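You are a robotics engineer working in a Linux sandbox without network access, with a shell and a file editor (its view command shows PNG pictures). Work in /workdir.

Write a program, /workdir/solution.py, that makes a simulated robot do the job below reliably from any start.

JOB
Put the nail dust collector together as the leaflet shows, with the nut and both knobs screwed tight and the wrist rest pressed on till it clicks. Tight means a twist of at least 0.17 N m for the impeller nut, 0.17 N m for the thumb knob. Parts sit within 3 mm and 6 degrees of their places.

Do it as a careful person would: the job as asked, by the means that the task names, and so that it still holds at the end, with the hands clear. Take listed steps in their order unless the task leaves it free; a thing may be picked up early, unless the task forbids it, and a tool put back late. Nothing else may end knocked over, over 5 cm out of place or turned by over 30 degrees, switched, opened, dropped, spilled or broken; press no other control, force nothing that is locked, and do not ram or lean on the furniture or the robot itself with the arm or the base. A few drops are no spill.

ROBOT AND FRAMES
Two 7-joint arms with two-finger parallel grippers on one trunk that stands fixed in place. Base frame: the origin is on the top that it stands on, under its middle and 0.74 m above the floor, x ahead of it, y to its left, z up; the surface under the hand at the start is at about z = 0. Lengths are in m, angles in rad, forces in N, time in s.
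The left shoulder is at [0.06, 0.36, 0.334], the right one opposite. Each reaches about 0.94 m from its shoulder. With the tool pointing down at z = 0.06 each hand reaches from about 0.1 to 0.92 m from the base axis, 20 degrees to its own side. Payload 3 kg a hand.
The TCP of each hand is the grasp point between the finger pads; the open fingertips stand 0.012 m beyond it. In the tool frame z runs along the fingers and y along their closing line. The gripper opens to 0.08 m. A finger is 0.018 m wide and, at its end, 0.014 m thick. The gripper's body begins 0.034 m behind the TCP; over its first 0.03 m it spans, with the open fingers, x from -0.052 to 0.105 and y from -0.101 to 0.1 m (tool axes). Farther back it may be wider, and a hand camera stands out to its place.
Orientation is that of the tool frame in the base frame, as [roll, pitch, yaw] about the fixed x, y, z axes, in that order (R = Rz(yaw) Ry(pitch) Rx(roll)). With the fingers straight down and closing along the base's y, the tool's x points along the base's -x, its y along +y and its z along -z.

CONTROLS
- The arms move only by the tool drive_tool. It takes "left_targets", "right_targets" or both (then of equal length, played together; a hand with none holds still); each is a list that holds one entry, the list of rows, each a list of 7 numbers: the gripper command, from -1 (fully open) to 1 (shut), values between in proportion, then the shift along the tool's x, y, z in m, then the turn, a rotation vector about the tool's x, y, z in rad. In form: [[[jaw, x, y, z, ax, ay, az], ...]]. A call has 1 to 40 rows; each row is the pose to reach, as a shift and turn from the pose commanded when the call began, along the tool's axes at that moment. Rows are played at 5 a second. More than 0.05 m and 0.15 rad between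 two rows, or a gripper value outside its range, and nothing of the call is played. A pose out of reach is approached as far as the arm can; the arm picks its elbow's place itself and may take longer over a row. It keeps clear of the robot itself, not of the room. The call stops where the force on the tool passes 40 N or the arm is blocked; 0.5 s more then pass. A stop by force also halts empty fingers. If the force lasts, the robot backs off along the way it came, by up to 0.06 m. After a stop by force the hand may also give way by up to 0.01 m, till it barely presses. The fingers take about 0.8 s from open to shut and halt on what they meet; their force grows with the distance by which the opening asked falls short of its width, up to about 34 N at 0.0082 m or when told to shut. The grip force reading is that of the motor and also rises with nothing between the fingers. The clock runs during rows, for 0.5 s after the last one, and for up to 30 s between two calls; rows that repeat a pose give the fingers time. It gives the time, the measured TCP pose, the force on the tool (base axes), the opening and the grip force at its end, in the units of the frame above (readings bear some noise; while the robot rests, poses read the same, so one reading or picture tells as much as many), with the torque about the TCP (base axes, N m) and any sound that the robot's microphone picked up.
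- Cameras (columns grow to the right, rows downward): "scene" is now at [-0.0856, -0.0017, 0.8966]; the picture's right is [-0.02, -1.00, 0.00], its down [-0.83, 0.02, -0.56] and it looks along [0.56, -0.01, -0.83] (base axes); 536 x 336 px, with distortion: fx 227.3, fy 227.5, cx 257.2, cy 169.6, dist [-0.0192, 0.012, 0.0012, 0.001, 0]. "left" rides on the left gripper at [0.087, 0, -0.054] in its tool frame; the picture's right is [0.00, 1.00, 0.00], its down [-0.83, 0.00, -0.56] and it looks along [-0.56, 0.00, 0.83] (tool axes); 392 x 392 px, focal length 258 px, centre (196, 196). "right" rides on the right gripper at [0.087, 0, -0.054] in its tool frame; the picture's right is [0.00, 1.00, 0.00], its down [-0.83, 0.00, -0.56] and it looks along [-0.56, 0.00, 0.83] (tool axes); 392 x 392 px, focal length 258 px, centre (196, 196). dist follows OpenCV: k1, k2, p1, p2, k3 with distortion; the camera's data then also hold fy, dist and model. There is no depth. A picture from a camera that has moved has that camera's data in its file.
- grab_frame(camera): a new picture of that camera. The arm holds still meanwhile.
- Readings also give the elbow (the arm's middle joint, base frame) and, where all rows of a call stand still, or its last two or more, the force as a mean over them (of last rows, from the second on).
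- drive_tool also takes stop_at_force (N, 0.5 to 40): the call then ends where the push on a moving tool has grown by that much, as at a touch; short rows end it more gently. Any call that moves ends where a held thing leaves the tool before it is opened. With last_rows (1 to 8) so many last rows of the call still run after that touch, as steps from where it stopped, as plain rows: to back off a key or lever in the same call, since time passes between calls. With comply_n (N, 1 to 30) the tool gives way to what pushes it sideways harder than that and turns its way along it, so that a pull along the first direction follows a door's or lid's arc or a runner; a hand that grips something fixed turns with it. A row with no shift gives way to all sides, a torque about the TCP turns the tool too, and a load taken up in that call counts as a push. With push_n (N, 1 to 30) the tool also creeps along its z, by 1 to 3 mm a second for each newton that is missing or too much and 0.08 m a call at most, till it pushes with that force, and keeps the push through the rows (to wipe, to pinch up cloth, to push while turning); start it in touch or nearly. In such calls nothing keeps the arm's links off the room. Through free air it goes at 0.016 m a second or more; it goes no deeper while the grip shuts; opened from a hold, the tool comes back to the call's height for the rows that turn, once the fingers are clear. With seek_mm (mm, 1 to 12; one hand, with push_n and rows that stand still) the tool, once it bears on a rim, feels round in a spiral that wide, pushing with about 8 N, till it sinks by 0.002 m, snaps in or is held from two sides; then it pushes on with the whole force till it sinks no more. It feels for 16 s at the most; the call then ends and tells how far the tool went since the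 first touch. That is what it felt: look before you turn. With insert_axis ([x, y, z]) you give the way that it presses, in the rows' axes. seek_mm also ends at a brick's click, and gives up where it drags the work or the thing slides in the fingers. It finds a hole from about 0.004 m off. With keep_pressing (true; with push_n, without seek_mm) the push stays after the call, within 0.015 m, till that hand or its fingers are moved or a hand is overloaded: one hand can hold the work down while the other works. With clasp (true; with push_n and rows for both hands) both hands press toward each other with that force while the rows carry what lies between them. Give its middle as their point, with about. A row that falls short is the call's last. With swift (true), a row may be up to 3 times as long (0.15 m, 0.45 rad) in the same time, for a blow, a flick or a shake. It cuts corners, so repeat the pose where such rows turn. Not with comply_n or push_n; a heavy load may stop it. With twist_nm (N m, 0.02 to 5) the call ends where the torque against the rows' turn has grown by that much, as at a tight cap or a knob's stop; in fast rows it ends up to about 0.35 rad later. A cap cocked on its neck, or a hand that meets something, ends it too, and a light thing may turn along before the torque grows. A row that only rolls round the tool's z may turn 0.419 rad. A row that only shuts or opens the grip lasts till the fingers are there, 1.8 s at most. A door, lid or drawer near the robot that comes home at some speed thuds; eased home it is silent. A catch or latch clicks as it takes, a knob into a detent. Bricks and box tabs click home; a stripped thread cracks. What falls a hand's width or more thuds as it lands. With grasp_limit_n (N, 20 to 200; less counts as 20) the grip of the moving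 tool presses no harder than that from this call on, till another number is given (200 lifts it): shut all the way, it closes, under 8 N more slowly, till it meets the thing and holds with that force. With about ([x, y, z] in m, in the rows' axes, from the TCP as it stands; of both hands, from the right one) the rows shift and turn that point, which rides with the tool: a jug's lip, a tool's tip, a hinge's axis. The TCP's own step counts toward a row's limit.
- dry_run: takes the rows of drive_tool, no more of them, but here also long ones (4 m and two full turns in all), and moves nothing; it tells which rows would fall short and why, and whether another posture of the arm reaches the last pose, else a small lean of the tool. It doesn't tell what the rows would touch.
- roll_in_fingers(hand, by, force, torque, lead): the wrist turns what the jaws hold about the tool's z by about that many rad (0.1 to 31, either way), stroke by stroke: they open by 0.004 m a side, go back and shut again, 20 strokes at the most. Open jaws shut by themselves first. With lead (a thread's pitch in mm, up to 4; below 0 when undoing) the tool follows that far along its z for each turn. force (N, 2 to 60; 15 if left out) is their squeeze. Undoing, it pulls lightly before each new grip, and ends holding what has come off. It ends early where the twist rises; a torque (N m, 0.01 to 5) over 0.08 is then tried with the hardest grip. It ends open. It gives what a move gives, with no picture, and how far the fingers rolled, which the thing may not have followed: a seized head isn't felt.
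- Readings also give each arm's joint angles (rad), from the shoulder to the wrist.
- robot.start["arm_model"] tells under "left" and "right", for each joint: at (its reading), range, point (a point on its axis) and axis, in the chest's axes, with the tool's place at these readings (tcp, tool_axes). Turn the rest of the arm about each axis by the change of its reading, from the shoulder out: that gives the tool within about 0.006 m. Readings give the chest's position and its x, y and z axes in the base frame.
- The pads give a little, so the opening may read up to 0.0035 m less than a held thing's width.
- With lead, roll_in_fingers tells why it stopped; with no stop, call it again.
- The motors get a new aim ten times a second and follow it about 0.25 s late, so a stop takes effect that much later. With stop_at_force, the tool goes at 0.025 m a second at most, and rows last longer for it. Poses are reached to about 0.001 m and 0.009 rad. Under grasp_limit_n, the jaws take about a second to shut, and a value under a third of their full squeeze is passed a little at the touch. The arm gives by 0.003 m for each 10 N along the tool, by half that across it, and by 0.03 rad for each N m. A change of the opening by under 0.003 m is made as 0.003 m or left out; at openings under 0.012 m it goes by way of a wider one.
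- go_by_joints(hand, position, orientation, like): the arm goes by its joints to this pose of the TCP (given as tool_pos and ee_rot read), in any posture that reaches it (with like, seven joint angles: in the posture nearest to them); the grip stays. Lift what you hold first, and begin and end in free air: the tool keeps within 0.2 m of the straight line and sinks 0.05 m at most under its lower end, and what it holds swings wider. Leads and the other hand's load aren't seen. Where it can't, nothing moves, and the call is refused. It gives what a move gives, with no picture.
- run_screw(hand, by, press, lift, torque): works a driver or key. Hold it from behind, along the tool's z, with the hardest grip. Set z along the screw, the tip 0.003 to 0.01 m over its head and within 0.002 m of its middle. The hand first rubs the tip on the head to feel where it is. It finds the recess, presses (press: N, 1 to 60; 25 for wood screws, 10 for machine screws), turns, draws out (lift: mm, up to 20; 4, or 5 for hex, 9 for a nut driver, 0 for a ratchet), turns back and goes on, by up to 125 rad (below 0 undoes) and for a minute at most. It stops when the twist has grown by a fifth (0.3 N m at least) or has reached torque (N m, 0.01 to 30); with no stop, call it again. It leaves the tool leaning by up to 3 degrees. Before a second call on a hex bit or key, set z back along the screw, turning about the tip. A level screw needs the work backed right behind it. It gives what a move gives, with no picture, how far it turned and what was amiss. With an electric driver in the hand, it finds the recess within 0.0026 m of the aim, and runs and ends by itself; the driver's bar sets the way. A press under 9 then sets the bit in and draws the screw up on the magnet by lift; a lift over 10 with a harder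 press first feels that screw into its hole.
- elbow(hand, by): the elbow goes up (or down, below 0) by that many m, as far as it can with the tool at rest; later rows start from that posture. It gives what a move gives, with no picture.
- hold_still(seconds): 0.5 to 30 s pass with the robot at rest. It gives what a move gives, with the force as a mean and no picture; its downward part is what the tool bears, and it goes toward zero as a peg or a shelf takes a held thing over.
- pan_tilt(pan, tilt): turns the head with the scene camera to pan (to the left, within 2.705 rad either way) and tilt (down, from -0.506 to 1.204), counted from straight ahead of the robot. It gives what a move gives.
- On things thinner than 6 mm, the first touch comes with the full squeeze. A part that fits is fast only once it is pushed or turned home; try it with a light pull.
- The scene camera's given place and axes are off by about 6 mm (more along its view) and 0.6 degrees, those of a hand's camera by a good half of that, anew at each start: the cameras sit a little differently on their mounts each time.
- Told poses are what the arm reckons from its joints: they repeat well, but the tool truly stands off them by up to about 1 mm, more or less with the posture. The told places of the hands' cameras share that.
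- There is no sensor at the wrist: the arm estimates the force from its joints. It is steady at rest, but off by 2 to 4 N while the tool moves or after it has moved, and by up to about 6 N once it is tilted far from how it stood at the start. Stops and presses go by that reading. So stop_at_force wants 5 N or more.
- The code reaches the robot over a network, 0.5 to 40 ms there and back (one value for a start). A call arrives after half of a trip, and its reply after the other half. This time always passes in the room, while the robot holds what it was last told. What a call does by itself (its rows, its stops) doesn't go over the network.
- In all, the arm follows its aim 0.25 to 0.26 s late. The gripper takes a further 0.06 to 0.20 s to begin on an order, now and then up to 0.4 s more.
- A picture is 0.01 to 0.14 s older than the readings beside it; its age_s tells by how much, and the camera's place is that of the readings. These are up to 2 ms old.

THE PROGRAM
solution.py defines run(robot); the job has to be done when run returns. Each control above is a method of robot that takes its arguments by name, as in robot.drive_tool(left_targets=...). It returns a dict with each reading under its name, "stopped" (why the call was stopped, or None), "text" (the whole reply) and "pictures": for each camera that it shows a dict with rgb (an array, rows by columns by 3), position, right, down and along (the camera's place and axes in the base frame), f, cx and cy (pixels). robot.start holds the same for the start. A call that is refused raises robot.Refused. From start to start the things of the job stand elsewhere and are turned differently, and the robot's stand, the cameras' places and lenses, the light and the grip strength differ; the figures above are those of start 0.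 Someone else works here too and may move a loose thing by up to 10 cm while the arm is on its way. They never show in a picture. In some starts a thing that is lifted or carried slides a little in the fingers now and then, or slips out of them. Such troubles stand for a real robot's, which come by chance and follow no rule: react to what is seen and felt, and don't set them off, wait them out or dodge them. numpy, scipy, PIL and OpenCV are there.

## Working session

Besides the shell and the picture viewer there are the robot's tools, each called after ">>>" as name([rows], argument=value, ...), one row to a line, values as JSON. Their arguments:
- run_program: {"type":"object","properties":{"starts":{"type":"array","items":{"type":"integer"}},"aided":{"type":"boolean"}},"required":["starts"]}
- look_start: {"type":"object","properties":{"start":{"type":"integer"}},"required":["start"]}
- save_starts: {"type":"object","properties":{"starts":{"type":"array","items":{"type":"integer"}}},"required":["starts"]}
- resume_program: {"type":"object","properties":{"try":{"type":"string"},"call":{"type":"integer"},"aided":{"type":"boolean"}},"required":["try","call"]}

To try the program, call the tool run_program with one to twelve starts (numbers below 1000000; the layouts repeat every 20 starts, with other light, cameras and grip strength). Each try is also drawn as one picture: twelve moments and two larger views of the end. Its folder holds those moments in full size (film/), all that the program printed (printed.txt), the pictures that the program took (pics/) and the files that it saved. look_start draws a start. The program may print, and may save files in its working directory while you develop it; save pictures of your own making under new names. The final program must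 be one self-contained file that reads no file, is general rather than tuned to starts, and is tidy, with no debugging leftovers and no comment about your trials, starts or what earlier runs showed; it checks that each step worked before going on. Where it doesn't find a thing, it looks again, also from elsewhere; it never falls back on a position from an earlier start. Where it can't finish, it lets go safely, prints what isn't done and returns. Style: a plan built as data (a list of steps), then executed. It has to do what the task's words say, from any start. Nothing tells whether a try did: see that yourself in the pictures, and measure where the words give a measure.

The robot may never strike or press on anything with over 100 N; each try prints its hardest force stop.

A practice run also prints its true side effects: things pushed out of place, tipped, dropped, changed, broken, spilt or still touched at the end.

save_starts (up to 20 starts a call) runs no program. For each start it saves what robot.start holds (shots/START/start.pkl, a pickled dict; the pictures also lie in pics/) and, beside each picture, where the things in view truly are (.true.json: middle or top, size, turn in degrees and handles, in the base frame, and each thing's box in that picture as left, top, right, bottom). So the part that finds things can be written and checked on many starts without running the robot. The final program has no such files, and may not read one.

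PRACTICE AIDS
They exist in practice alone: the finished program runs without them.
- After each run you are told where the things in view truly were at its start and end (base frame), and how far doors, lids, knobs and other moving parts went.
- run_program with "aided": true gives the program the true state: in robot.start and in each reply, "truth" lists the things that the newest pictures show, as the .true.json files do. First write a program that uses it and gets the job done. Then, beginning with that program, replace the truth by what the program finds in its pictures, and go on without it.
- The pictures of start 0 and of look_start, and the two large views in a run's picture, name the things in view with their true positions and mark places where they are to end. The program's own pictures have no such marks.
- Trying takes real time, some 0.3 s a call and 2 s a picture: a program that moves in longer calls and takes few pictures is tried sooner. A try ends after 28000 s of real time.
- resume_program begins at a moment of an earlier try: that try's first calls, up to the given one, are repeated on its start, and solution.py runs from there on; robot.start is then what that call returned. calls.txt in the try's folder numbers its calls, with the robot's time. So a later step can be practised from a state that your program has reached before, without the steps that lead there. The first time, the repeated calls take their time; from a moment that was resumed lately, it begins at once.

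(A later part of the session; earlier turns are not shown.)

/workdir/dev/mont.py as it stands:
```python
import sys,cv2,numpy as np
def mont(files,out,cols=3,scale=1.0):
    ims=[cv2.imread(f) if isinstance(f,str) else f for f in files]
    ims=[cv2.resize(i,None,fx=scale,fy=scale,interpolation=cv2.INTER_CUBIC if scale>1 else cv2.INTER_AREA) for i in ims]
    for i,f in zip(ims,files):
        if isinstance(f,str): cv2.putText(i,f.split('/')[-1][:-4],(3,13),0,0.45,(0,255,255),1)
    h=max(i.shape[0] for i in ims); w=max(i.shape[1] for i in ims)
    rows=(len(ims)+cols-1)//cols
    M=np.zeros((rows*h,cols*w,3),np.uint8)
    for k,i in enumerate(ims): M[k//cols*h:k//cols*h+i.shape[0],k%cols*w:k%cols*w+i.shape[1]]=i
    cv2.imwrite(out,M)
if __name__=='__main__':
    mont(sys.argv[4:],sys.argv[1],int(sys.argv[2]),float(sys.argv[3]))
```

```bash
cd /workdir && cat src/1_geometry.py src/2_things.py
```

```text
"""Put the nail dust collector together with two arms and their hand cameras.

Things are found in pictures from above and measured by fitting their edges in closer
ones. Each step of PLAN fetches a part, sets it on its seat, makes it fast and checks it;
a step that meets a setback begins again from what the cameras then show.

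Lengths are in mm, angles in rad, and poses are 4 x 4 matrices.
"""
import copy
import itertools
from dataclasses import dataclass
from functools import lru_cache
from typing import Callable, Optional

import cv2
import numpy as np
from numpy.linalg import inv, norm
from scipy.spatial.transform import Rotation


class Setback(Exception):
    """Something did not go as it should; the step can be tried again."""


# ---------------------------------------------------------------- poses and shapes

def shift(x=0.0, y=0.0, z=0.0):
    pose = np.eye(4)
    pose[:3, 3] = x, y, z
    return pose


def turn(x=0.0, y=0.0, z=0.0):
    """The pose that turns by this rotation vector."""
    pose = np.eye(4)
    pose[:3, :3] = Rotation.from_rotvec([x, y, z]).as_matrix()
    return pose


def frame(position, axes):
    pose = shift(*position)
    pose[:3, :3] = Rotation.from_matrix(axes).as_matrix()
    return pose


def apply(pose, points):
    return np.asarray(points, float) @ pose[:3, :3].T + pose[:3, 3]


def rotvec(pose):
    return Rotation.from_matrix(pose[:3, :3]).as_rotvec()


def tilt(pose):
    """The angle between the pose's z axis and that of its frame."""
    return np.arccos(np.clip(pose[2, 2], -1, 1))


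def swing(pose):
    """The shortest turn that takes the frame's z axis to the pose's."""
    axis = np.array([-pose[1, 2], pose[0, 2], 0.0])
    return turn(*axis / norm(axis) * tilt(pose)) if norm(axis) > 1e-9 else turn(y=tilt(pose))


def heading(pose):
    """The turn about its own z axis that the pose has beside its swing."""
    return rotvec(inv(swing(pose)) @ pose)[2]


def level(pose):
    return shift(*pose[:3, 3]) @ turn(z=heading(pose))


def unit(vector):
    return vector / norm(vector)


def around(count):
    return np.arange(count) * 2 * np.pi / count


def circle(z, diameter, x=0.0, y=0.0, corners=24):
    radius = diameter / 2 * (1 + (np.pi / corners) ** 2 / 3)
    angles = around(corners)
    return np.column_stack([x + radius * np.cos(angles), y + radius * np.sin(angles),
                            np.full(corners, z)])


def oblong(z, length, width, radius=0.0, x=0.0, y=0.0):
    """A level rectangle with rounded corners, anticlockwise."""
    points = []
    for quarter, (sx, sy) in enumerate(((1, 1), (-1, 1), (-1, -1), (1, -1))):
        for angle in (quarter + np.linspace(0, 1, 5 if radius else 1)) * np.pi / 2:
            points.append([x + sx * (length / 2 - radius) + radius * np.cos(angle),
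                           y + sy * (width / 2 - radius) + radius * np.sin(angle), z])
    return np.array(points)


def rod(bottom, top, *args, **kwargs):
    return [circle(z, *args, **kwargs) for z in (bottom, top)]


def block(bottom, top, *args, **kwargs):
    return [oblong(z, *args, **kwargs) for z in (bottom, top)]


class Shape:
    """Convex solids less convex hollows, each a stack of rings, and lines on their faces."""

    def __init__(self, solids, hollows=(), lines=()):
        up = np.array([0.0, 0.0, 1.0])
        self.solids, self.hollows, edges = [], [], []
        for number, rings in enumerate([*solids, *hollows]):
            rings = np.array(rings)
            ahead = np.roll(rings, -1, axis=1)
            sides = np.cross(ahead[:-1] - rings[:-1], rings[1:] - rings[:-1])
            sides /= norm(sides, axis=2, keepdims=True)
            normals = np.vstack([*sides, -up, up])
            offsets = (normals * np.vstack([*rings[:-1], rings[0, 0], rings[-1, 0]])).sum(1)
            if number >= len(solids):
                self.hollows.append((normals, offsets))
                continue
            self.solids.append((normals, offsets))
            cap = np.broadcast_to(up, rings[:1].shape)
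            faces = np.concatenate([-cap, sides, cap])
            edges += [np.stack([rings, ahead, faces[:-1], faces[1:]], 2).reshape(-1, 4, 3),
                      np.stack([rings[:-1], rings[1:], np.roll(sides, 1, axis=1), sides],
                               2).reshape(-1, 4, 3)]
        for line in lines:
            cap = np.broadcast_to(up, line.shape)
            edges.append(np.stack([line, np.roll(line, -1, axis=0), cap, -cap], 1))
        self.start, end, self.face, self.next_face = np.vstack(edges).transpose(1, 0, 2)
        self.length = norm(end - self.start, axis=1)
        self.direction = (end - self.start) / self.length[:, None]
        self.middle = (self.start.min(0) + self.start.max(0)) / 2
        self.radius = norm(self.start - self.middle, axis=1).max()
        self.points = np.vstack([self.along(7)[0], np.unique(self.start, axis=0)])

    def along(self, spacing, chosen=slice(None)):
        """Points at this spacing along the chosen edges, with the numbers of their edges."""
        edges = np.arange(len(self.start))[chosen]
        reached = np.concatenate([[0], np.cumsum(self.length[edges])])
        way = np.arange(spacing / 2, reached[-1], spacing)
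        count = np.searchsorted(reached, way) - 1
        edges = edges[count]
        return self.start[edges] + self.direction[edges] * (way - reached[count])[:, None], edges

    def showing(self, eye, edges=slice(None)):
        """Which edges are silhouettes, sharp edges or lines as seen from an eye, or from many."""
        start, face, next_face = self.start[edges], self.face[edges], self.next_face[edges]
        facing = eye @ face.T > (start * face).sum(1)
        next_facing = eye @ next_face.T > (start * next_face).sum(1)
        return (facing != next_facing) | (facing & ((face * next_face).sum(1) < 0.5))

    def distance(self, points):
        """About how far the points are outside the shape."""
        result = np.min([(points @ n.T - d).max(-1) for n, d in self.solids], axis=0)
        for normals, offsets in self.hollows:
            result = np.maximum(result, -(points @ normals[:-1].T - offsets[:-1]).max(-1))
        return result

    def hides(self, points, eye):
        """Whether the shape stands between each point and the eye."""
        thickness = np.zeros(len(points))
        for sign, bodies in ((1, self.solids), (-1, self.hollows)):
            for normals, offsets in bodies:
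                rate = (eye - points) @ normals.T + 1e-9
                crossing = (offsets - 0.3 * sign - points @ normals.T) / rate
                enters = np.where(rate < 0, crossing, 0).max(1)
                leaves = np.where(rate > 0, crossing, 1).min(1)
                thickness += sign * np.maximum(leaves - enters, 0)
        return thickness * norm(eye - points, axis=1) > 0.2


# ---------------------------------------------------------------- the things of the job

DOWN = turn(y=np.pi)            # the tool points down, its camera on the side of the frame's -x
ALL_ROUND = [turn(z=angle) for angle in around(24)]
PLAY = 12                       # how much wider than a part the fingers open to go round it


@dataclass(eq=False)
class Pinch:
    """Two opposite faces by which a thing can be taken."""
    tips: np.ndarray            # the deepest place of the fingertips, with the tool's axes
    width: float
    slack: float = 0.0          # how far along the tool's x the fingers may lie from there


def from_above(z, *sizes):
    return [Pinch(shift(z=z) @ DOWN, *sizes)]


def from_below(z, *sizes):
    return [Pinch(shift(z=z), *sizes)]


def from_side(yaw, reach, z, *sizes):
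    return [Pinch(turn(z=yaw) @ shift(0, reach, z) @ turn(x=np.pi / 2) @ turn(z=roll), *sizes)
            for roll in around(2)]


@dataclass(frozen=True)
class Grip:
    """A way to use a pinch: leaning about the closing line, banking across it, or shifted."""
    pinch: Pinch
    lean: float = 0.0
    bank: float = 0.0
    rise: float = 0.0
    along: float = 0.0

    @property
    def straight(self):
        return self.lean == 0 and self.bank == 0

    @property
    def opening(self):
        return self.pinch.width + PLAY

    @property
    def pads(self):
        """The place between the pads in the part's frame, with the axes of the pinch."""
        depth = (8 * abs(np.cos(self.lean)) + 9 * abs(np.sin(self.lean))
                 + self.opening / 2 * abs(self.bank) + self.rise)
        return self.pinch.tips @ shift(self.along, 0, -depth)

    @property
    def pose(self):
        """The tool's pose in the part's frame."""
        return self.pads @ turn(y=self.lean) @ turn(x=self.bank) @ shift(z=-4)


@dataclass(eq=False)
class Kind:
    """A sort of thing. Its frame has the origin under its middle and z up, as assembled."""
    name: str
    shape: Shape
    pattern: list = ()          # rings that mark it out from above; the first has its colour
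    tint: Callable = None       # from brightness, redness and blueness to 'may be its colour'
    turns: int = 0              # how often it looks the same in a full turn; 0 if it is round
    waist: float = 0.0          # the height of the middle of its widest part
    faces: int = 2              # on how many faces round its x axis it can lie
    square: bool = False        # whether it looks much the same after a quarter turn
    pinches: list = ()          # it is fitted with the first of these

    @property
    def small(self):
        return self.shape.radius < 25

    @property
    def grip(self):
        return Grip(self.pinches[0])

    @property
    def spins(self):
        """The turns about its z axis that leave it the same."""
        return ALL_ROUND[::24 // self.turns] if self.turns else ALL_ROUND


@dataclass(eq=False)
class Thing:
    kind: Kind
    pose: np.ndarray
    support: float = 0.0        # the share of its edges that the pictures bear out
    score: float = 0.0          # the edges borne out, less a price for each one looked for
    seen_from: np.ndarray = None

    @property
    def middle(self):
        return apply(self.pose, self.kind.shape.middle)

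    @property
    def sight(self):
        """The direction from which it was spotted."""
        return np.array([0, 0, 1]) if self.seen_from is None else unit(self.seen_from - self.middle)

    def distance(self, points):
        return self.kind.shape.distance(apply(inv(self.pose), points))

    def hides(self, points, eye):
        return self.kind.shape.hides(apply(inv(self.pose), points), apply(inv(self.pose), eye))

    def may_be(self, other):
        """Whether the two may be the same: at one place, or of a kind that there is one of."""
        return self.distance(other.middle) < 10 or (self.kind is other.kind and not self.kind.small)

    def covers(self, other):
        """Whether the other thing's middle lies within this one's outline, seen from above."""
        return bool(self.distance([*other.middle[:2], self.pose[2, 3] + 2]) < 6)

    def gap(self, other, limit=25):
        """About how far apart the two things are, up to the limit."""
        for one, two in ((self, other), (other, self)):
            points = apply(one.pose, one.kind.shape.points)
            points = points[norm(points - two.middle, axis=1) < two.kind.shape.radius + limit]
            if len(points):
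                limit = min(limit, two.distance(points).min())
        return limit


def grey(bright, red, blue):
    return (abs(blue) < 0.2) & (abs(red) < 0.16)


STUD, PEG_X, PEG_Y, DECK = 77.5, 50.0, -94.0, 60.0

HOUSING = Kind(
    'housing',
    Shape([block(5, 58, 184, 190, 14.7, y=-22) + [oblong(DECK, 180, 186, 12.7, y=-22)],
           rod(16, 47, 5, corners=8),
           *[rod(DECK, 75, 5, x=side * STUD, corners=8) for side in (1, -1)],
           *[block(DECK, 68, 8, 8, x=side * PEG_X, y=PEG_Y) for side in (1, -1)]],
          hollows=[block(54, DECK, 116, 116), rod(12, 54, 103.6)],
          lines=[oblong(58.5, 116, 116, 3), circle(54, 103.6, corners=48), circle(16, 40)]),
    [oblong(58, 184, 190, 14.7, y=-22), circle(58, 103.6, corners=48)], grey, turns=1)

LEAFLET = Kind(
    'leaflet', Shape([[oblong(0, 420, 193, y=96.5), oblong(265, 420, 10, y=128)]]),
    [oblong(0, 420, 60, y=30), oblong(0, 420, 1)], grey, turns=1)

IMPELLER = Kind(
    'impeller',
    Shape([rod(0, 2, 92, corners=48), rod(2, 20, 28)], lines=[circle(0, 6.8), circle(20, 6.8)]),
    [circle(2, 92, corners=48)], lambda bright, red, blue: red + 0.6 * blue > 0.07,
    waist=1, pinches=from_above(10.5, 28) + from_side(0, 28, 5, 10))

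NUT = Kind('nut', Shape([rod(2.5, 14.4, 24.5), rod(0, 2.5, 13)], lines=[circle(0, 6)]),
           waist=8.4, pinches=from_above(3.5, 24.4) + from_below(11, 24.4))

KNOB = Kind('knob', Shape([rod(14.2, 26.2, 24.5), rod(0, 14.2, 13.5)], lines=[circle(0, 6)]),
            waist=20.2, pinches=from_above(14.5, 24.4) + from_below(12.7, 13.3))

SMALL = Kind('nut or knob', Shape([rod(0, 30, 32, corners=12)]), [circle(17, 24.4)],
             lambda bright, red, blue: bright > 0)

FILTER = Kind(
    'filter',
    Shape([block(0, 15.5, 114, 114, 3), block(15.5, 29, 35.6, 5.8)],
          lines=[oblong(15.5, 106.6, 50.4, y=side * 28.1) for side in (1, -1)]),
    [oblong(15.5, 114, 114), oblong(15.5, 106, 106)],
    lambda bright, red, blue: cv2.dilate(np.uint8(blue - red > 0.3), np.ones((21, 21))),
    turns=2, waist=7.7, square=True,
    pinches=from_above(17.5, 5.8, 8) + from_side(0, 40, 7.7, 15.5, 30)
    + from_side(np.pi / 2, 40, 7.7, 15.5, 30))

GRILLE = Kind(
    'grille',
    Shape([block(0, 14, 127.5, 127.5, 5), block(14, 30, 55, 19, 3),
           *[block(0, 4, 30, 21, 4, x=side * 74) for side in (1, -1)]],
          lines=[circle(4, 7, x=side * STUD) for side in (1, -1)]),
    [oblong(14, 127.5, 127.5, 5), *[oblong(14, 25, 21, x=side * 76.5) for side in (1, -1)]],
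    lambda bright, red, blue: (bright < 130) & (abs(blue) < 0.2),
    turns=2, waist=7, square=True,
    pinches=from_above(17, 19.5, 15) + from_side(0, 46, 7, 14, 30) + from_side(np.pi / 2, 70, 2, 4))

REST = Kind(
    'wrist rest',
    Shape([[oblong(0, 141.5, 24.5, 9), *block(4.5, 18.5, 150.3, 34, 13),
            oblong(23, 141.5, 24.5, 9)]],
          lines=[oblong(0, 9, 9, x=side * PEG_X) for side in (1, -1)]),
    [oblong(18, 150, 34, 13.5)], lambda bright, red, blue: (red < -0.08) & (red + blue < -0.13),
    turns=2, waist=11.5, faces=4,
    pinches=from_above(12.3, 34, 40) + from_below(10.7, 34, 40) + from_side(0, 2, 11.5, 23, 44))


@lru_cache(maxsize=None)
def finger(opening, side):
    inside = side * opening / 2
    return [block(-7, 12, 18, 14, y=inside + side * 7),
            [*block(-34, -22, 21, 17, y=inside + side * 18.5),
             oblong(-7, 18, 15, y=inside + side * 7.5)]]


@lru_cache(maxsize=None)
def hand(opening):
    """The fingers, the gripper's body, its camera and the wrist, in the tool frame."""
    return Kind('hand', Shape([*finger(opening, 1), *finger(opening, -1),
                               block(-110, -34, 60, 204), block(-80, -38, 26, 28, x=-41),
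                               block(-85, -34, 78, 52, x=68), rod(-270, -110, 110, corners=8)]))


def resting_poses(guess, kind):
    """A part standing at any height where something was spotted, or a small one lying there."""
    climb, middle = guess.sight / guess.sight[2], kind.shape.middle
    poses = [shift(*(height - guess.pose[2, 3]) * climb) @ guess.pose for height in range(2, 75, 8)]
    if kind.small:
        leans = [(np.pi, 0), *itertools.product([np.pi / 2], around(8)),
                 *itertools.product([0.55, np.pi - 0.45], around(4))]
        poses += [guess.pose @ shift(z=12 if lean == np.pi / 2 else middle[2]) @ turn(z=way)
                  @ turn(y=lean) @ shift(*-middle) for lean, way in leans]
    return [Thing(kind, pose) for pose in poses]


def look_alikes(thing, kind):
    """A part of this kind, lying any way that has its widest part where the thing has it."""
    waist = thing.pose @ shift(z=thing.kind.waist)
    return [Thing(kind, waist @ turn(z=quarter) @ turn(x=angle) @ shift(z=-kind.waist))
            for quarter in around(4)[:1 + kind.square] for angle in around(kind.faces)]
```

```bash
cd /workdir && cat dev/lg.py | head -60; cat dev/tumble.py; cat dev/layer.py | head -150
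```

```text
import sys,re
run=sys.argv[1]; a,b=(int(sys.argv[2]),int(sys.argv[3])) if len(sys.argv)>3 else (0,99999); mode=sys.argv[4] if len(sys.argv)>4 else 'brief'
for l in open(f'runs/{run}/log.txt'):
    m=re.match(r'\[\s*(\d+)\s+([\d.]+)\] (.*)',l)
    if not m: print(l.rstrip()[:200]); continue
    n,t,x=int(m[1]),m[2],m[3]
    if not a<=n<=b: continue
    x=x.replace("{'stop_at_force': 7}","F").replace('the force on the tool changed by as much as was asked','TOUCH').replace('; the commanded pose','').replace(' hand)',')')
    x=re.sub(r'TOUCH.*','TOUCH',x); x=re.sub(r'mid\[[^]]*\] ','',x) if 'all' not in mode else x
    move=x.startswith('   ')
    if mode=='steps':
        if not re.match(r'carry_out|RESULT| -> pick|INJECT|SETBACK|CRASH|END|hand_over|drag_clear|move_clear|stand_up| -> insert| -> look_at| -> ident| -> check|   REF',x): continue
    elif mode=='brief':
        if (move and x.strip().startswith('drive') and '|' not in x and 'TOUCH' not in x) or x.startswith(('measure','  shade',' -> inspect','check_load',' -> survey','survey','look_at','  fit')) or 'leaflet' in x: continue
    if move and 'all' not in mode: x=re.sub(r'q5-7\[[^]]*\]\S* ','',x); x=x.replace('drive ','').replace(', ',' ')
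    print(n,t.split('.')[0],x.strip()[:250])


# ================= practice-only: drop parts over the housing again and again =================
_I = dict(armed=False, drops=0, dice=None, seed=False)
_drive, _insert = Arm.drive, Assembly.insert
class _Done(Exception): pass
def _iinsert(s, arm, step):
    if _I['drops'] >= _I['want'] and step.kind.small: raise _Done
    _I['armed'] = _I['drops'] < _I['want']
    try: return _insert(s, arm, step)
    finally: _I['armed'] = False
def _idrive(arm, poses, **o):
    if arm.load and _I['armed'] and not o:
        job = _S['job']; r = min(arm.load.kind.shape.radius, 50) * 0.5
        near = [i for i, p in enumerate(poses) if job.housing.distance([*p[:2, 3], 30]) < r and norm(p[:2, 3] - arm.aim[:2, 3]) > 5]
        if near:
            _I['armed'] = False; _I['drops'] += 1; k = max(int(_I['dice'].choice(near[:4])), 1); _log('INJECT', arm.load.kind.name, poses[min(k, len(poses) - 1)][:3, 3])
            poses = (poses + poses[-1:])[:k + 1]
            rows = [[1.0 if i < k - 1 else float(max(1 - (arm.opening + 14) / 40, -1)), *(c[:3, 3] / 1000).tolist(), *rotvec(c).tolist()] for i, c in enumerate(inv(arm.aim) @ np.array(poses + poses[-1:]))]
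            arm.robot.drive_tool(**{arm.side + '_targets': [rows]}); arm.aim = poses[-1]
            return _drive(arm, [arm.aim] * 2)
    return _drive(arm, poses, **o)
Assembly.insert, Arm.drive = _iinsert, _idrive
_guesses = Handler.guesses
def _iguesses(s, kind, stations):
    r = _guesses(s, kind, stations)
    key = {'nut': 'impeller nut', 'knob': 'thumb knob', 'impeller': 'fan impeller'}.get(kind.name, kind.name)
    _log('  TRUE', {(*np.round(1000 * np.array(t['centre'])).tolist(), t['tilt']) for v in _S['views'][-len(stations):] for t in v['truth'] or [] if key in t['name'] and 'board' not in t['name']})
    return r
Handler.guesses = _iguesses
def _tumble(robot):
    job = Assembly(robot)
    _I['dice'] = np.random.default_rng(int(abs(robot.start['left_tool_pos'][0]) * 1e4 + abs(robot.start['right_tool_pos'][1]) * 1e6))
    left = list(PLAN)
    for n, want in _ORDER:
        step = PLAN[n]; _I.update(drops=0, want=want)
        job.begin([step] + [s for s in left if s is not step])
        while job.setbacks < 2:
            before = _I['drops']
            try:
                job.carry_out(step); left.remove(step); _log('RESULT', step.kind.name, 'fitted after drops', _I['drops']); break
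            except _Done:
                _log('RESULT', step.kind.name, 'held after drops', _I['drops'])
                for a in job.arms.values():
                    if a.load: a.home = (job.shelving(a, Thing(IMPELLER, a.load.pose)) or [a.home])[0]
                job.let_go(); break
            except Setback as e:
                job.setbacks = 0 if _I['drops'] > before else job.setbacks + 1
                job.let_go()
                if _I['drops'] > before and _I['dice'].random() < 0.7: job.offered = False
        else: _log('RESULT', step.kind.name, 'FAILED after drops', _I['drops'])
    job.let_go()
_run = _tumble
_ORDER = [(0, 1), (1, 2), (2, 2), (3, 2), (4, 2), (6, 3)]


# ================= practice-only logging layer =================
import pickle as _pk, time as _time, traceback as _tb
np.set_printoptions(precision=2, suppress=True, linewidth=250)
_LOG = open('log.txt', 'w', buffering=1)
_S = dict(n=0, t=0, pics=0, truth={}, depth=0, eps=[], job=None)
def _log(*a): print(f"[{_S['n']:4} {_S['t']:6.1f}]", *a, file=_LOG)
def _p(T): return f"({T[0,3]:.1f} {T[1,3]:.1f} {T[2,3]:.1f} h{np.degrees(heading(T)):.1f} t{np.degrees(tilt(T)):.1f})"
def _th(t): return 'None' if t is None else f"{t.kind.name}{_p(t.pose)} mid{np.round(t.middle,1)} sup{t.support:.2f} sc{t.score:.2f}"
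class _Robot:
    def __init__(s, r): s._r = r; s.start = r.start; s.Refused = r.Refused
    def __getattr__(s, name):
        f = getattr(s._r, name)
        def call(**kw):
            _S['n'] += 1
            try: r = f(**kw)
            except s.Refused as e:
                _log('   REFUSED', name, str(e)[:300]); raise
            _S['t'] = r.get('t', _S['t'])
            if name == 'grab_frame':
                _S['pics'] += 1; _S['last_truth'] = r.get('truth') or []
                return r
            if name == 'dry_run':
                if 'every row' not in r['text']: _log('   DRY', r['text'][:260])
                return r
            _S['grip'] = max(r.get('right_grip_force', 0), _S.get('grip', 0))
            h = kw.get('hand') or ('left' if 'left_targets' in kw else 'right')
            extra = [l for l in r['text'].split('\n') if not l.startswith(('t:', 'left_', 'right_', 'chest', 'head', 'left joints', 'right joints'))]
            o = {k: v for k, v in kw.items() if 'targets' not in k and k != 'hand'}
            if h + '_tool_pos' in r:
                R = Rotation.from_euler('xyz', r[h + '_ee_rot']).as_matrix(); T = frame(1000 * np.array(r[h + '_tool_pos']), R)
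                pred = _S['job'].arms[h].roll(T) if _S['job'] else 0
                _log(f"   {name[:5]} {h[0]} n{len(kw.get(h + '_targets', [[]])[0])} {o or ''} {_p(T @ DOWN)} f{r[h + '_ft_force']} m{r[h + '_moment']} w{1000 * r[h + '_gripper_width']:.1f} q1 {r[h + '_joint angles'][0]} q5-7{r[h + '_joint angles'][4:]}~{pred:.2f} e{norm(_S['job'].arms[h].posture(T)[1] - 1000 * np.array(r[h + '_elbow'])):.0f}", ' | '.join(e[:(200 if name == 'drive_tool' else 400)] for e in extra))
            return r
        return call
_vinit = View.__init__
def _view(s, picture, arm):
    _vinit(s, picture, arm); s.index = _S['pics']; s.call = _S['n']; s.tool = arm.pose; s.opening = arm.opening; s.truth = _S.get('last_truth')
    s.load = arm.load and (arm.load.kind.name, arm.load.pose)
View.__init__ = _view
def _pack(x):
    if isinstance(x, View): return dict(view=x.index, side=x.arm.side, tool=x.tool, opening=x.opening, mount=x.arm.mount, eye=x.arm.eye, load=x.load, own=np.array_equal(x.told, x.arm.eye), truth=x.truth)
    if isinstance(x, Thing): return dict(thing=x.kind.name, pose=x.pose, support=x.support, score=x.score, seen_from=x.seen_from)
    if isinstance(x, Kind): return dict(kind=x.name)
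    if isinstance(x, Arm): return dict(arm=x.side, load=_pack(x.load))
    if isinstance(x, Step): return dict(step=PLAN.index(x))
    if isinstance(x, (list, tuple)): return [_pack(y) for y in x]
    return x if isinstance(x, (np.ndarray, float, int, str, bool, type(None))) else None
def _truth(kind):
    key = {'nut': 'impeller nut', 'knob': 'thumb knob', 'impeller': 'fan impeller', 'nut or knob': ' '}.get(kind.name, kind.name)
    return [(t['centre'], t['yaw'], t['tilt']) for t in _S.get('last_truth') or [] if key in t['name'] and 'board' not in t['name']]
_fit, _best, _shade, _look = fit, best_fit, shade, Bench.look_round
def fit(guess, views, *a, **k):
    t = _fit(guess, views, *a, **k)
    if not _S['depth']: _log('  fit', [v.index for v in views], _th(t), 'truth', _truth(t.kind))
    return t
def best_fit(guesses, views, *a, **k):
    _S['depth'] += 1; t0 = _time.process_time()
    try: all_ = sorted((_fit(g, views, *a, **k) for g in guesses), key=lambda t: -t.score)
    finally: _S['depth'] -= 1
    t = all_[0]; rest = [x for x in all_ if norm(x.middle - t.middle) > 2 or abs(x.pose[:3, 2] @ t.pose[:3, 2]) < 0.97 or x.pose[:3, 2] @ t.pose[:3, 2] < 0 or (t.kind.turns and abs(x.pose[:3, 0] @ t.pose[:3, 0]) < 0.9)]
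    if not _S.get('quiet'): _log('  best', [v.index for v in views], _th(t), '| next', rest and f'sup{rest[0].support:.2f} sc{rest[0].score:.0f} t{np.degrees(tilt(rest[0].pose)):.0f}', f'{_time.process_time() - t0:.1f}s', 'truth', _truth(t.kind))
    return t
def shade(t, *a):
    v = _shade(t, *a); _log('  shade', t.kind.name, np.round(t.middle), f'{v:.2f}'); return v
def _wrap(cls, name, show=None):
    f = getattr(cls, name)
    def g(s, *a, **k):
        _S['job'] = s; _log(name, *[getattr(x, 'side', None) or getattr(x, 'name', None) or (_th(x) if isinstance(x, Thing) else x.kind.name if isinstance(x, Step) else '') for x in a])
        ep = dict(name=name, call=_S['n'], args=_pack(a), things=_pack(s.things()), fitted=_pack(s.fitted), first=_S['pics'] + 1)
        try:
            r = f(s, *a, **k); ep['result'] = _pack(r)
        except Setback as e:
            if not getattr(e, 'logged', 0): _log('SETBACK', e); e.logged = 1
            raise
        finally:
            ep['views'] = [v for v in _S.get('views', []) if v['view'] >= ep['first']]; _S['eps'].append(ep)
        if show: _log(' ->', name, show(s, a, r))
        return r
    setattr(cls, name, g)
_alook = Arm.look
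def _armlook(s):
    v = _alook(s); _S.setdefault('views', []).append(_pack(v)); return v
Arm.look = _armlook
_wrap(Bench, 'survey', lambda s, a, r: '; '.join(f'{t.kind.name}{np.round(t.middle)} {t.score:.2f}' for t in s.loose + s.doubtful).replace('nut or knob', 'S'))
_wrap(Bench, 'calibrate', lambda s, a, r: f'{a[0].mount[:3,3]} {1000*rotvec(a[0].mount)}')
_ident = Bench.identify
def _quiet_identify(s, guess, views):
    _S['depth'] += 1; _S['quiet'] = 1; t0 = _time.process_time()
    try: return _ident(s, guess, views)
    finally: _S['depth'] -= 1; _S['quiet'] = 0; _log('  identify took', f'{_time.process_time() - t0:.1f}s', [v.index for v in views], 'truth', _truth(guess.kind))
Bench.identify = _quiet_identify
_wrap(Bench, 'identify', lambda s, a, r: _th(r))
_wrap(Handler, 'guesses', lambda s, a, r: '; '.join(f'{np.round(t.middle)} {t.score:.2f}' for t in r))
_wrap(Bench, 'measure_housing', lambda s, a, r: r)
_wrap(Assembly, 'pick', lambda s, a, r: f'load {_p(a[0].load.pose @ DOWN)} pinch {a[1].kind.pinches.index(a[4].pinch)} lean {np.degrees(a[4].lean):.0f} bank {a[4].bank} along {a[4].along}')
_acheck = Arm.check_load
def _check(arm):
    was = arm.load.pose; _S['depth'] += 1; _S['quiet'] = 1
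    try: v = _acheck(arm)
    finally: _S['depth'] -= 1; _S['quiet'] = 0
    T = [apply(inv(arm.pose), 1000 * np.array(t[0])) - arm.load.middle for t in _truth(arm.load.kind)]
    _log(' -> check_load', v.index, f'{arm.load.pose[2, 3] - was[2, 3]:+.1f}', _p(arm.load.pose @ DOWN), f'sup{arm.load.support:.2f}', *[f'trueoff {np.round(t, 1)}' for t in T if norm(t) < 30])
    return v
Arm.check_load = _check
_wrap(Assembly, 'insert', lambda s, a, r: f"{r.kind.name} after {_S['n'] - _S['eps'][-1]['call']} calls, off {(r.pose[:3, 3] - apply(s.housing.pose, [*a[1].seat[:2], a[1].rests])) @ a[0].pose[:3, :3]} grip {_S.get('grip')}")
_wrap(Assembly, 'look_at_seat', lambda s, a, r: _th(r))
for _n in ('drag_clear', 'move_clear', 'sight', 'hand_over', 'stand_up', 'put_down', 'carry_out', 'let_go'): _wrap(Assembly, _n)
_run = run
def run(robot):
    try: _run(_Robot(robot))
    except Exception:
        _log('CRASH', _tb.format_exc()); raise
    finally:
        _log('END cpu', _time.process_time()); _pk.dump(_S['eps'], open('episodes.pkl', 'wb'))
```

```bash
cd /workdir && cat dev/full.py; cat dev/e16.py
```

```text
"""Offline: the whole program's namespace with a stand-in robot, and replay of logged episodes."""
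import sys,json,glob,time,pickle,cv2,numpy as np
sys.path.insert(0,'dev')
from mont import mont
np.set_printoptions(precision=2,suppress=True,linewidth=220)
exec(''.join(open(f).read() for f in sorted(glob.glob('src/[0-9]_*.py'))))
class Dummy:
    start=pickle.load(open('shots/0/start.pkl','rb'))
    Refused=KeyError
KINDS={k.name:k for k in (HOUSING,LEAFLET,IMPELLER,NUT,KNOB,SMALL,FILTER,GRILLE,REST)}
def thing(d): return Thing(KINDS[d['thing']],d['pose'],d['support'],d['score'],d.get('seen_from'))
def episodes(run): return pickle.load(open(f'runs/{run}/episodes.pkl','rb'))
def job_for(ep):
    job=Assembly(Dummy); T=[thing(d) for d in ep['things']]
    job.housing,job.leaflet=T[:2]; job.fitted=[thing(d) for d in ep.get('fitted',[])]; job.loose=T[2:len(T)-len(job.fitted)]
    return job
def picture_files(run): return sorted((f for f in glob.glob(f'runs/{run}/pics/*.png') if not f.split('/')[-1].startswith('000_')),key=lambda f:int(f.split('/')[-1].split('_')[0]))
def view_of(run,d,job=None):
    f=picture_files(run)[d['view']-1]; j=json.load(open(f[:-4]+'.json')); j['rgb']=cv2.imread(f)[...,::-1].copy()
    arm=Arm(Dummy,d['side']); arm.pose=arm.aim=d['tool']; arm.opening=d['opening']; arm.mount=d['mount']; arm.eyes=[d['eye']]
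    if d['load']: arm.load=Thing(KINDS[d['load'][0]],d['load'][1])
    v=View(j,arm); v.name=f; v.truth=d['truth']; v.index=d['view']; return v
def P(T): return f"({T[0,3]:.1f} {T[1,3]:.1f} {T[2,3]:.1f} h{np.degrees(heading(T)):.1f} t{np.degrees(tilt(T)):.1f})"
def overlay(v,things,S=2,crop=None,others=()):
    im=cv2.resize(v.rgb.clip(0,255).astype(np.uint8)[...,::-1],None,fx=S,fy=S,interpolation=cv2.INTER_CUBIC); im=(255*(im/255.)**0.8).astype(np.uint8)
    for c in cv2.findContours(cv2.resize(np.uint8(v.free),None,fx=S,fy=S),cv2.RETR_LIST,cv2.CHAIN_APPROX_SIMPLE)[0]: cv2.polylines(im,[c],True,(255,255,0),1)
    for t in things:
        Q,off,sl,cl=match(t,v,[o for o in others if o is not t],2)
        for q,o,c in zip((v.project(Q)+0.5)*S-0.5,off,cl):
            cv2.circle(im,(int(q[0]*16),int(q[1]*16)),14,(0,255,0) if abs(o)<1 and c>.5 else (0,0,255),-1,cv2.LINE_AA,4)
    if crop:
        c=(v.project(things[0].middle)*S).astype(int); h=crop*S//2; im=cv2.copyMakeBorder(im,h,h,h,h,0)[max(c[1],0):max(c[1],0)+2*h,max(c[0],0):max(c[0],0)+2*h]
    return im
exec(open('dev/full.py').read())
import os
for run in sorted(r for r in os.listdir('runs') if r.startswith('034')):
    e=[e for e in episodes(run) if e['name']=='survey'][0]
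    V=[view_of(run,d) for d in e['views']]
    boards={t['name']:t for v in V for t in v.truth if 'board' in t['name']}
    job=Assembly(Dummy); job.overviews=V
    job.housing=job.standing(HOUSING,V,around(90),None); job.leaflet=job.standing(LEAFLET,V,np.linspace(0.85,2.3,30),None)
    job.spot_parts([IMPELLER,FILTER,GRILLE,REST,SMALL,SMALL,SMALL])
    for near in ([560,30,200],job.loose[-1].middle):
        t0=time.time(); pl=np.array([p[:3,3] for p in job.open_places(KNOB,np.array(near))]); dt=time.time()-t0
        d=np.full(len(pl),999.)
        for b in boards.values():
            q=abs(apply(inv(shift(*1000*np.array(b['centre']))@turn(z=np.radians(b['yaw']))),pl)[:,:2])-500*np.array(b['size'][:2])
            d=np.where(abs(q.max(1))<abs(d),q.max(1),d)
        print(run,f'{dt:.2f}s',[(int(p[0]),int(p[1]),int(x)) for p,x in zip(pl,d)])
```

```bash
cd /workdir && python3 dev/lg.py 037_start148 1385 1425 full | cut -c1-260 | head -60; echo ======; python3 dev/lg.py 037_start154 2040 2075 full | cut -c1-260 | head -50
```

```text
1386 2192 r n2  (586.3 -183.9 80.4 h67.5 t15.1) f[-0.6 0.4 -0.3] m[0.08 0.16 0.13] w21.5 q1 -0.129 e56 stops so far: 1 the hardest at 49 N
1387 2197 r n20  (547.7 11.0 209.6 h179.7 t44.9) f[1.6 0.6 -1.7] m[0.22 0.11 0.01] w21.5 q1 1.401 e61 stops so far: 1 the hardest at 49 N
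1388 2197 r n1  (547.6 11.1 209.2 h179.7 t44.9) f[1.2 0.7 -1.7] m[0.2 0.06 -0.02] w21.5 q1 1.401 e61 stops so far: 1 the hardest at 49 N
1389 2197 -> check_load 256 +0.5 (2.9 11.5 16.5 h14.9 t90.0) sup0.62 trueoff [0.8 0.1 0.2]
1390 2199 l n2  (469.7 470.1 329.1 h-0.4 t0.1) f[2.5 0.1 3.2] m[0.16 0.41 -0.1] w52.1 q1 -0.62 e42 stops so far: 1 the hardest at 49 N
1392 2203 l n20  (507.8 244.7 196.9 h88.4 t70.9) f[3.9 -3.9 2.2] m[0.42 0.34 -0.21] w52.1 q1 -0.45 e14 stops so far: 1 the hardest at 49 N
1393 2206 l n10  (524.2 143.0 137.3 h128.4 t102.9) f[4.1 -1.0 4.8] m[0.56 0.2 -0.17] w52.1 q1 -0.459 e89 stops so far: 1 the hardest at 49 N
1394 2207 l n4  (535.5 56.3 157.4 h128.3 t102.8) f[4.6 -1.1 3.3] m[0.26 0.14 -0.27] w52.1 q1 -0.353 e107 stops so far: 1 the hardest at 49 N
1395 2209 l n6 F (538.1 35.9 162.4 h128.3 t102.8) f[5.0 -0.2 3.1] m[0.27 0.15 -0.36] w52.1 q1 -0.326 e111 stops so far: 1 the hardest at 49 N
1396 2210 l n2 F (539.1 32.0 162.3 h128.3 t102.8) f[3.9 0.2 1.5] m[0.12 0.15 -0.27] w52.1 q1 -0.319 e112 stops so far: 1 the hardest at 49 N
1397 2211 l n1 F (540.5 29.3 163.1 h128.4 t102.8) f[4.6 -1.4 2.3] m[0.13 0.13 -0.33] w52.1 q1 -0.314 e112 stops so far: 1 the hardest at 49 N
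1398 2211 l n1 F (540.5 27.1 164.1 h128.4 t102.8) f[4.5 -1.7 2.1] m[0.16 0.08 -0.3] w52.1 q1 -0.312 e112 stops so far: 1 the hardest at 49 N
1399 2213 l n2  (540.4 27.3 163.9 h128.4 t102.8) f[5.6 -2.2 2.5] m[0.2 0.1 -0.31] w33.0 q1 -0.312 e112 stops so far: 1 the hardest at 49 N
1400 2214 r n2  (547.3 11.3 209.2 h179.7 t45.3) f[1.4 0.4 -0.7] m[0.23 0.09 0.01] w45.2 q1 1.408 e62 stops so far: 1 the hardest at 49 N
1401 2215 r n4  (476.8 11.0 279.8 h-179.9 t45.1) f[0.4 0.7 -0.6] m[0.25 0.14 0.07] w45.2 q1 1.522 e10 stops so far: 1 the hardest at 49 N
1403 2220 r n20  (471.6 -320.9 314.1 h55.5 t13.8) f[0.3 2.0 -1.5] m[-0.08 0.24 0.09] w45.2 q1 0.993 e185 stops so far: 1 the hardest at 49 N
1404 2222 r n10  (469.4 -470.3 329.5 h-0.2 t0.2) f[-0.8 1.3 0.6] m[-0.14 0.15 0.19] w45.2 q1 0.766 e165 stops so far: 1 the hardest at 49 N
1405 2223 elbow r n0 {'by': 0.04087200864360807} (469.6 -470.2 329.6 h-0.1 t0.2) f[0.0 1.4 -0.7] m[0.03 -0.02 0.18] w45.2 q1 0.241 e62 stops so far: 1 the hardest at 49 N
1405 2223 stand_up left
1405 2223 put_down left
1406 2225 elbow l n0 {'by': 0.023033761130710446} (540.1 27.2 163.7 h128.3 t102.8) f[3.2 -0.9 3.3] m[0.28 0.08 -0.19] w33.0 q1 0.072 e37 stops so far: 1 the hardest at 49 N
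1407 2225 DRY left hand would fall short: row 31 (row 31: the arm would meet the other arm; short by 0.014 m and 0.559 rad; another posture of the arm reaches the last pose)
1408 2225 DRY left hand would fall short: row 31 32 33 34 35 36 37 38 (row 31: the arm would meet the other arm; short by 0.012 m and 0.471 rad; another posture of the arm reaches the last pose)
1409 2225 DRY left hand would fall short: row 22 23 24 25 26 27 28 (row 22: the arm would meet the other arm; short by 0.019 m and 0.803 rad; another posture of the arm reaches the last pose)
1409 2225 SETBACK there is no clear way for the left arm
1409 2225 let_go
1410 2225 put_down left
1411 2225 DRY left hand would fall short: row 31 (row 31: the arm would meet the other arm; short by 0.014 m and 0.559 rad; another posture of the arm reaches the last pose)
1412 2225 DRY left hand would fall short: row 31 32 33 34 35 36 37 38 (row 31: the arm would meet the other arm; short by 0.012 m and 0.471 rad; another posture of the arm reaches the last pose)
1413 2225 DRY left hand would fall short: row 22 23 24 25 26 27 28 (row 22: the arm would meet the other arm; short by 0.019 m and 0.803 rad; another posture of the arm reaches the last pose)
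1413 2225 SETBACK there is no clear way for the left arm
1413 2225 put_down left
1414 2225 DRY left hand would fall short: row 31 (row 31: the arm would meet the other arm; short by 0.014 m and 0.559 rad; another posture of the arm reaches the last pose)
1415 2225 DRY left hand would fall short: row 31 32 33 34 35 36 37 38 (row 31: the arm would meet the other arm; short by 0.012 m and 0.471 rad; another posture of the arm reaches the last pose)
1416 2225 DRY left hand would fall short: row 22 23 24 25 26 27 28 (row 22: the arm would meet the other arm; short by 0.019 m and 0.803 rad; another posture of the arm reaches the last pose)
1416 2225 SETBACK there is no clear way for the left arm
1417 2228 l n4  (539.8 27.4 283.9 h128.4 t102.7) f[6.9 -2.3 0.5] m[0.16 -0.03 -0.58] w33.0 q1 0.04 e24 stops so far: 1 the hardest at 49 N
1418 2233 go_by l n0 {'position': [0.47 0.47 0.33] 'orientation': [3.141592653589793 2.220446049250313e-16 3.141592653589793] 'like': [0.40614 0.16179 0.06336 2.01865 -0.01292 0.96237 0.47543]} (469.6 470.1 329.6 h-0.2 t0.1) f[0.9 -1.9 0.6] m[0.23 0.11 -0.12] 
1418 2233 put_down left
1420 2237 l n20  (425.1 -105.4 163.6 h-150.0 t10.1) f[1.7 -0.1 0.8] m[0.11 0.3 -0.11] w33.0 q1 0.969 e5 stops so far: 1 the hardest at 49 N
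1421 2240 l n11  (402.4 -392.4 79.6 h135.4 t15.0) f[-0.1 -0.4 0.9] m[0.21 0.14 -0.06] w33.0 q1 1.065 e19 stops so far: 1 the hardest at 49 N
1422 2241 l n2  (398.5 -391.6 57.6 h134.9 t14.9) f[1.2 -1.7 2.5] m[0.42 0.28 0.0] w33.0 q1 1.068 e19 stops so far: 1 the hardest at 49 N
1423 2245 l n22 F (398.2 -392.0 32.7 h134.9 t15.6) f[0.1 -3.3 3.5] m[0.48 0.21 -0.03] w33.0 q1 1.073 e19 stops so far: 1 the hardest at 49 N | stopped in row 17 (left): TOUCH
1424 2246 l n2  (398.4 -392.0 33.1 h134.9 t15.0) f[1.8 -1.5 3.8] m[0.36 0.2 -0.06] w33.0 q1 1.072 e18 stops so far: 1 the hardest at 49 N
1425 2247 l n2  (398.5 -392.0 33.0 h134.9 t15.0) f[1.7 -2.2 3.5] m[0.42 0.32 -0.11] w45.2 q1 1.072 e19 stops so far: 1 the hardest at 49 N
======
2040 3398 r n6  (550.1 -3.7 239.6 h-78.4 t75.5) f[-2.7 -1.6 0.0] m[0.01 0.56 -0.2] w33.3 q1 -0.152 e48
2041 3398 -> check_load 386 +3.3 (-41.3 0.0 17.2 h0.0 t162.1) sup0.71 trueoff [-1.1 -0.8  0.6]
2042 3399 l n2  (469.9 470.1 329.4 h-0.0 t0.4) f[0.2 1.3 -0.5] m[-0.26 0.0 -0.05] w51.7 q1 -0.368 e12
2044 3403 l n20  (544.6 201.4 225.3 h-86.9 t72.7) f[-2.1 1.5 -0.3] m[-0.11 -0.15 -0.08] w51.7 q1 -0.023 e2
2045 3405 l n5  (560.1 147.8 204.0 h-104.1 t87.1) f[-2.9 1.5 -2.3] m[-0.39 -0.16 -0.03] w51.7 q1 -0.031 e7
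2046 3406 l n4  (560.9 57.6 199.5 h-104.2 t87.2) f[-0.8 2.9 -1.1] m[-0.42 0.03 -0.06] w51.7 q1 0.072 e19
2047 3408 l n6 F (561.4 36.6 198.8 h-104.0 t87.3) f[-0.9 2.9 -1.5] m[-0.27 -0.09 -0.24] w51.7 q1 0.096 e22
2048 3409 l n2 F (561.2 33.1 198.7 h-104.2 t87.2) f[-1.2 2.7 -1.9] m[-0.36 0.03 -0.28] w51.7 q1 0.099 e22
2049 3410 l n1 F (561.2 30.2 197.4 h-104.3 t87.2) f[-0.8 2.2 -1.8] m[-0.19 -0.09 -0.38] w51.7 q1 0.103 e23
2050 3410 l n1 F (561.3 28.1 198.6 h-104.2 t87.2) f[-0.9 2.4 -2.2] m[-0.28 -0.03 -0.36] w51.7 q1 0.106 e24
2051 3412 l n2  (560.8 28.0 198.5 h-104.3 t87.2) f[-1.5 2.6 -2.4] m[-0.37 -0.11 -0.36] w32.9 q1 0.106 e24
2052 3413 r n2  (550.1 -3.5 240.4 h-78.7 t75.4) f[-2.2 -1.6 0.8] m[-0.12 0.69 -0.15] w57.2 q1 -0.15 e48
2053 3414 r n4  (542.9 -100.3 264.9 h-78.8 t75.4) f[-1.1 -1.1 -0.3] m[0.16 0.59 0.14] w57.2 q1 -0.288 e20
2055 3419 r n20  (471.4 -470.9 329.6 h-0.0 t0.2) f[0.9 -0.6 -0.1] m[-0.07 0.33 0.01] w57.2 q1 -0.578 e37
2056 3420 r n1  (471.5 -470.4 329.5 h-0.1 t0.2) f[1.0 -0.6 -0.1] m[-0.06 0.33 0.05] w57.2 q1 -0.578 e37
2056 3420 stand_up left
2056 3420 SETBACK there is no room to stand the wrist rest up
2056 3420 let_go
2057 3420 stand_up left
2057 3420 SETBACK there is no room to stand the wrist rest up
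2057 3420 stand_up left
2057 3420 SETBACK there is no room to stand the wrist rest up
2058 3421 l n4  (561.6 28.2 318.6 h-104.1 t87.1) f[-1.1 2.0 -0.7] m[-0.21 -0.16 -0.13] w32.9 q1 0.094 e12
2059 3426 go_by l n0 {'position': [0.47 0.47 0.33] 'orientation': [3.141592653589793 2.220446049250313e-16 3.141592653589793] 'like': [0.36896 -0.00506 0.1124 2.12162 0.0007 1.02486 0.47944]} (469.4 470.3 330.1 h-0.3 t0.1) f[0.1 1.0 0.5] m[-0.38 -0.17 -0.13] w
2059 3426 stand_up left
2059 3426 SETBACK there is no room to stand the wrist rest up
2060 3427 l n4  (469.5 470.2 450.3 h0.2 t0.1) f[-0.1 1.2 -0.4] m[-0.32 0.08 -0.11] w32.8 q1 0.164 e56
2061 3428 go_by l n0 {'position': [0.47 0.47 0.33] 'orientation': [3.141592653589793 2.220446049250313e-16 3.141592653589793] 'like': [0.36896 -0.00506 0.1124 2.12162 0.0007 1.02486 0.47944]} (469.3 470.6 329.8 h0.2 t0.1) f[-1.3 1.0 -0.5] m[-0.31 -0.14 -0.18] 
2061 3428 stand_up left
2061 3428 SETBACK there is no room to stand the wrist rest up
2061 3428 RESULT wrist rest FAILED after drops 2
2061 3428 let_go
2062 3428 stand_up left
2062 3428 SETBACK there is no room to stand the wrist rest up
2062 3428 stand_up left
2062 3428 SETBACK there is no room to stand the wrist rest up
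2063 3430 l n4  (469.2 470.3 450.3 h0.2 t0.1) f[-0.6 0.1 -0.6] m[-0.38 0.16 0.0] w32.8 q1 0.173 e57
2064 3431 go_by l n0 {'position': [0.47 0.47 0.33] 'orientation': [3.141592653589793 2.220446049250313e-16 3.141592653589793] 'like': [0.36896 -0.00506 0.1124 2.12162 0.0007 1.02486 0.47944]} (469.8 470.7 329.5 h0.2 t0.1) f[-0.2 1.1 -0.2] m[-0.32 -0.01 0.08] w
2064 3431 stand_up left
2064 3431 SETBACK there is no room to stand the wrist rest up
2065 3433 l n4  (469.9 469.9 450.6 h0.2 t0.1) f[-0.1 1.9 -0.5] m[-0.43 -0.08 -0.16] w32.8 q1 0.178 e57
2066 3434 go_by l n0 {'position': [0.47 0.47 0.33] 'orientation': [3.141592653589793 2.220446049250313e-16 3.141592653589793] 'like': [0.36896 -0.00506 0.1124 2.12162 0.0007 1.02486 0.47944]} (470.2 470.9 329.3 h0.2 t0.1) f[0.3 0.8 0.4] m[-0.32 0.01 -0.04] w32
2066 3434 stand_up left
2066 3434 SETBACK there is no room to stand the wrist rest up
2066 3434 END cpu 1311.914962842
```

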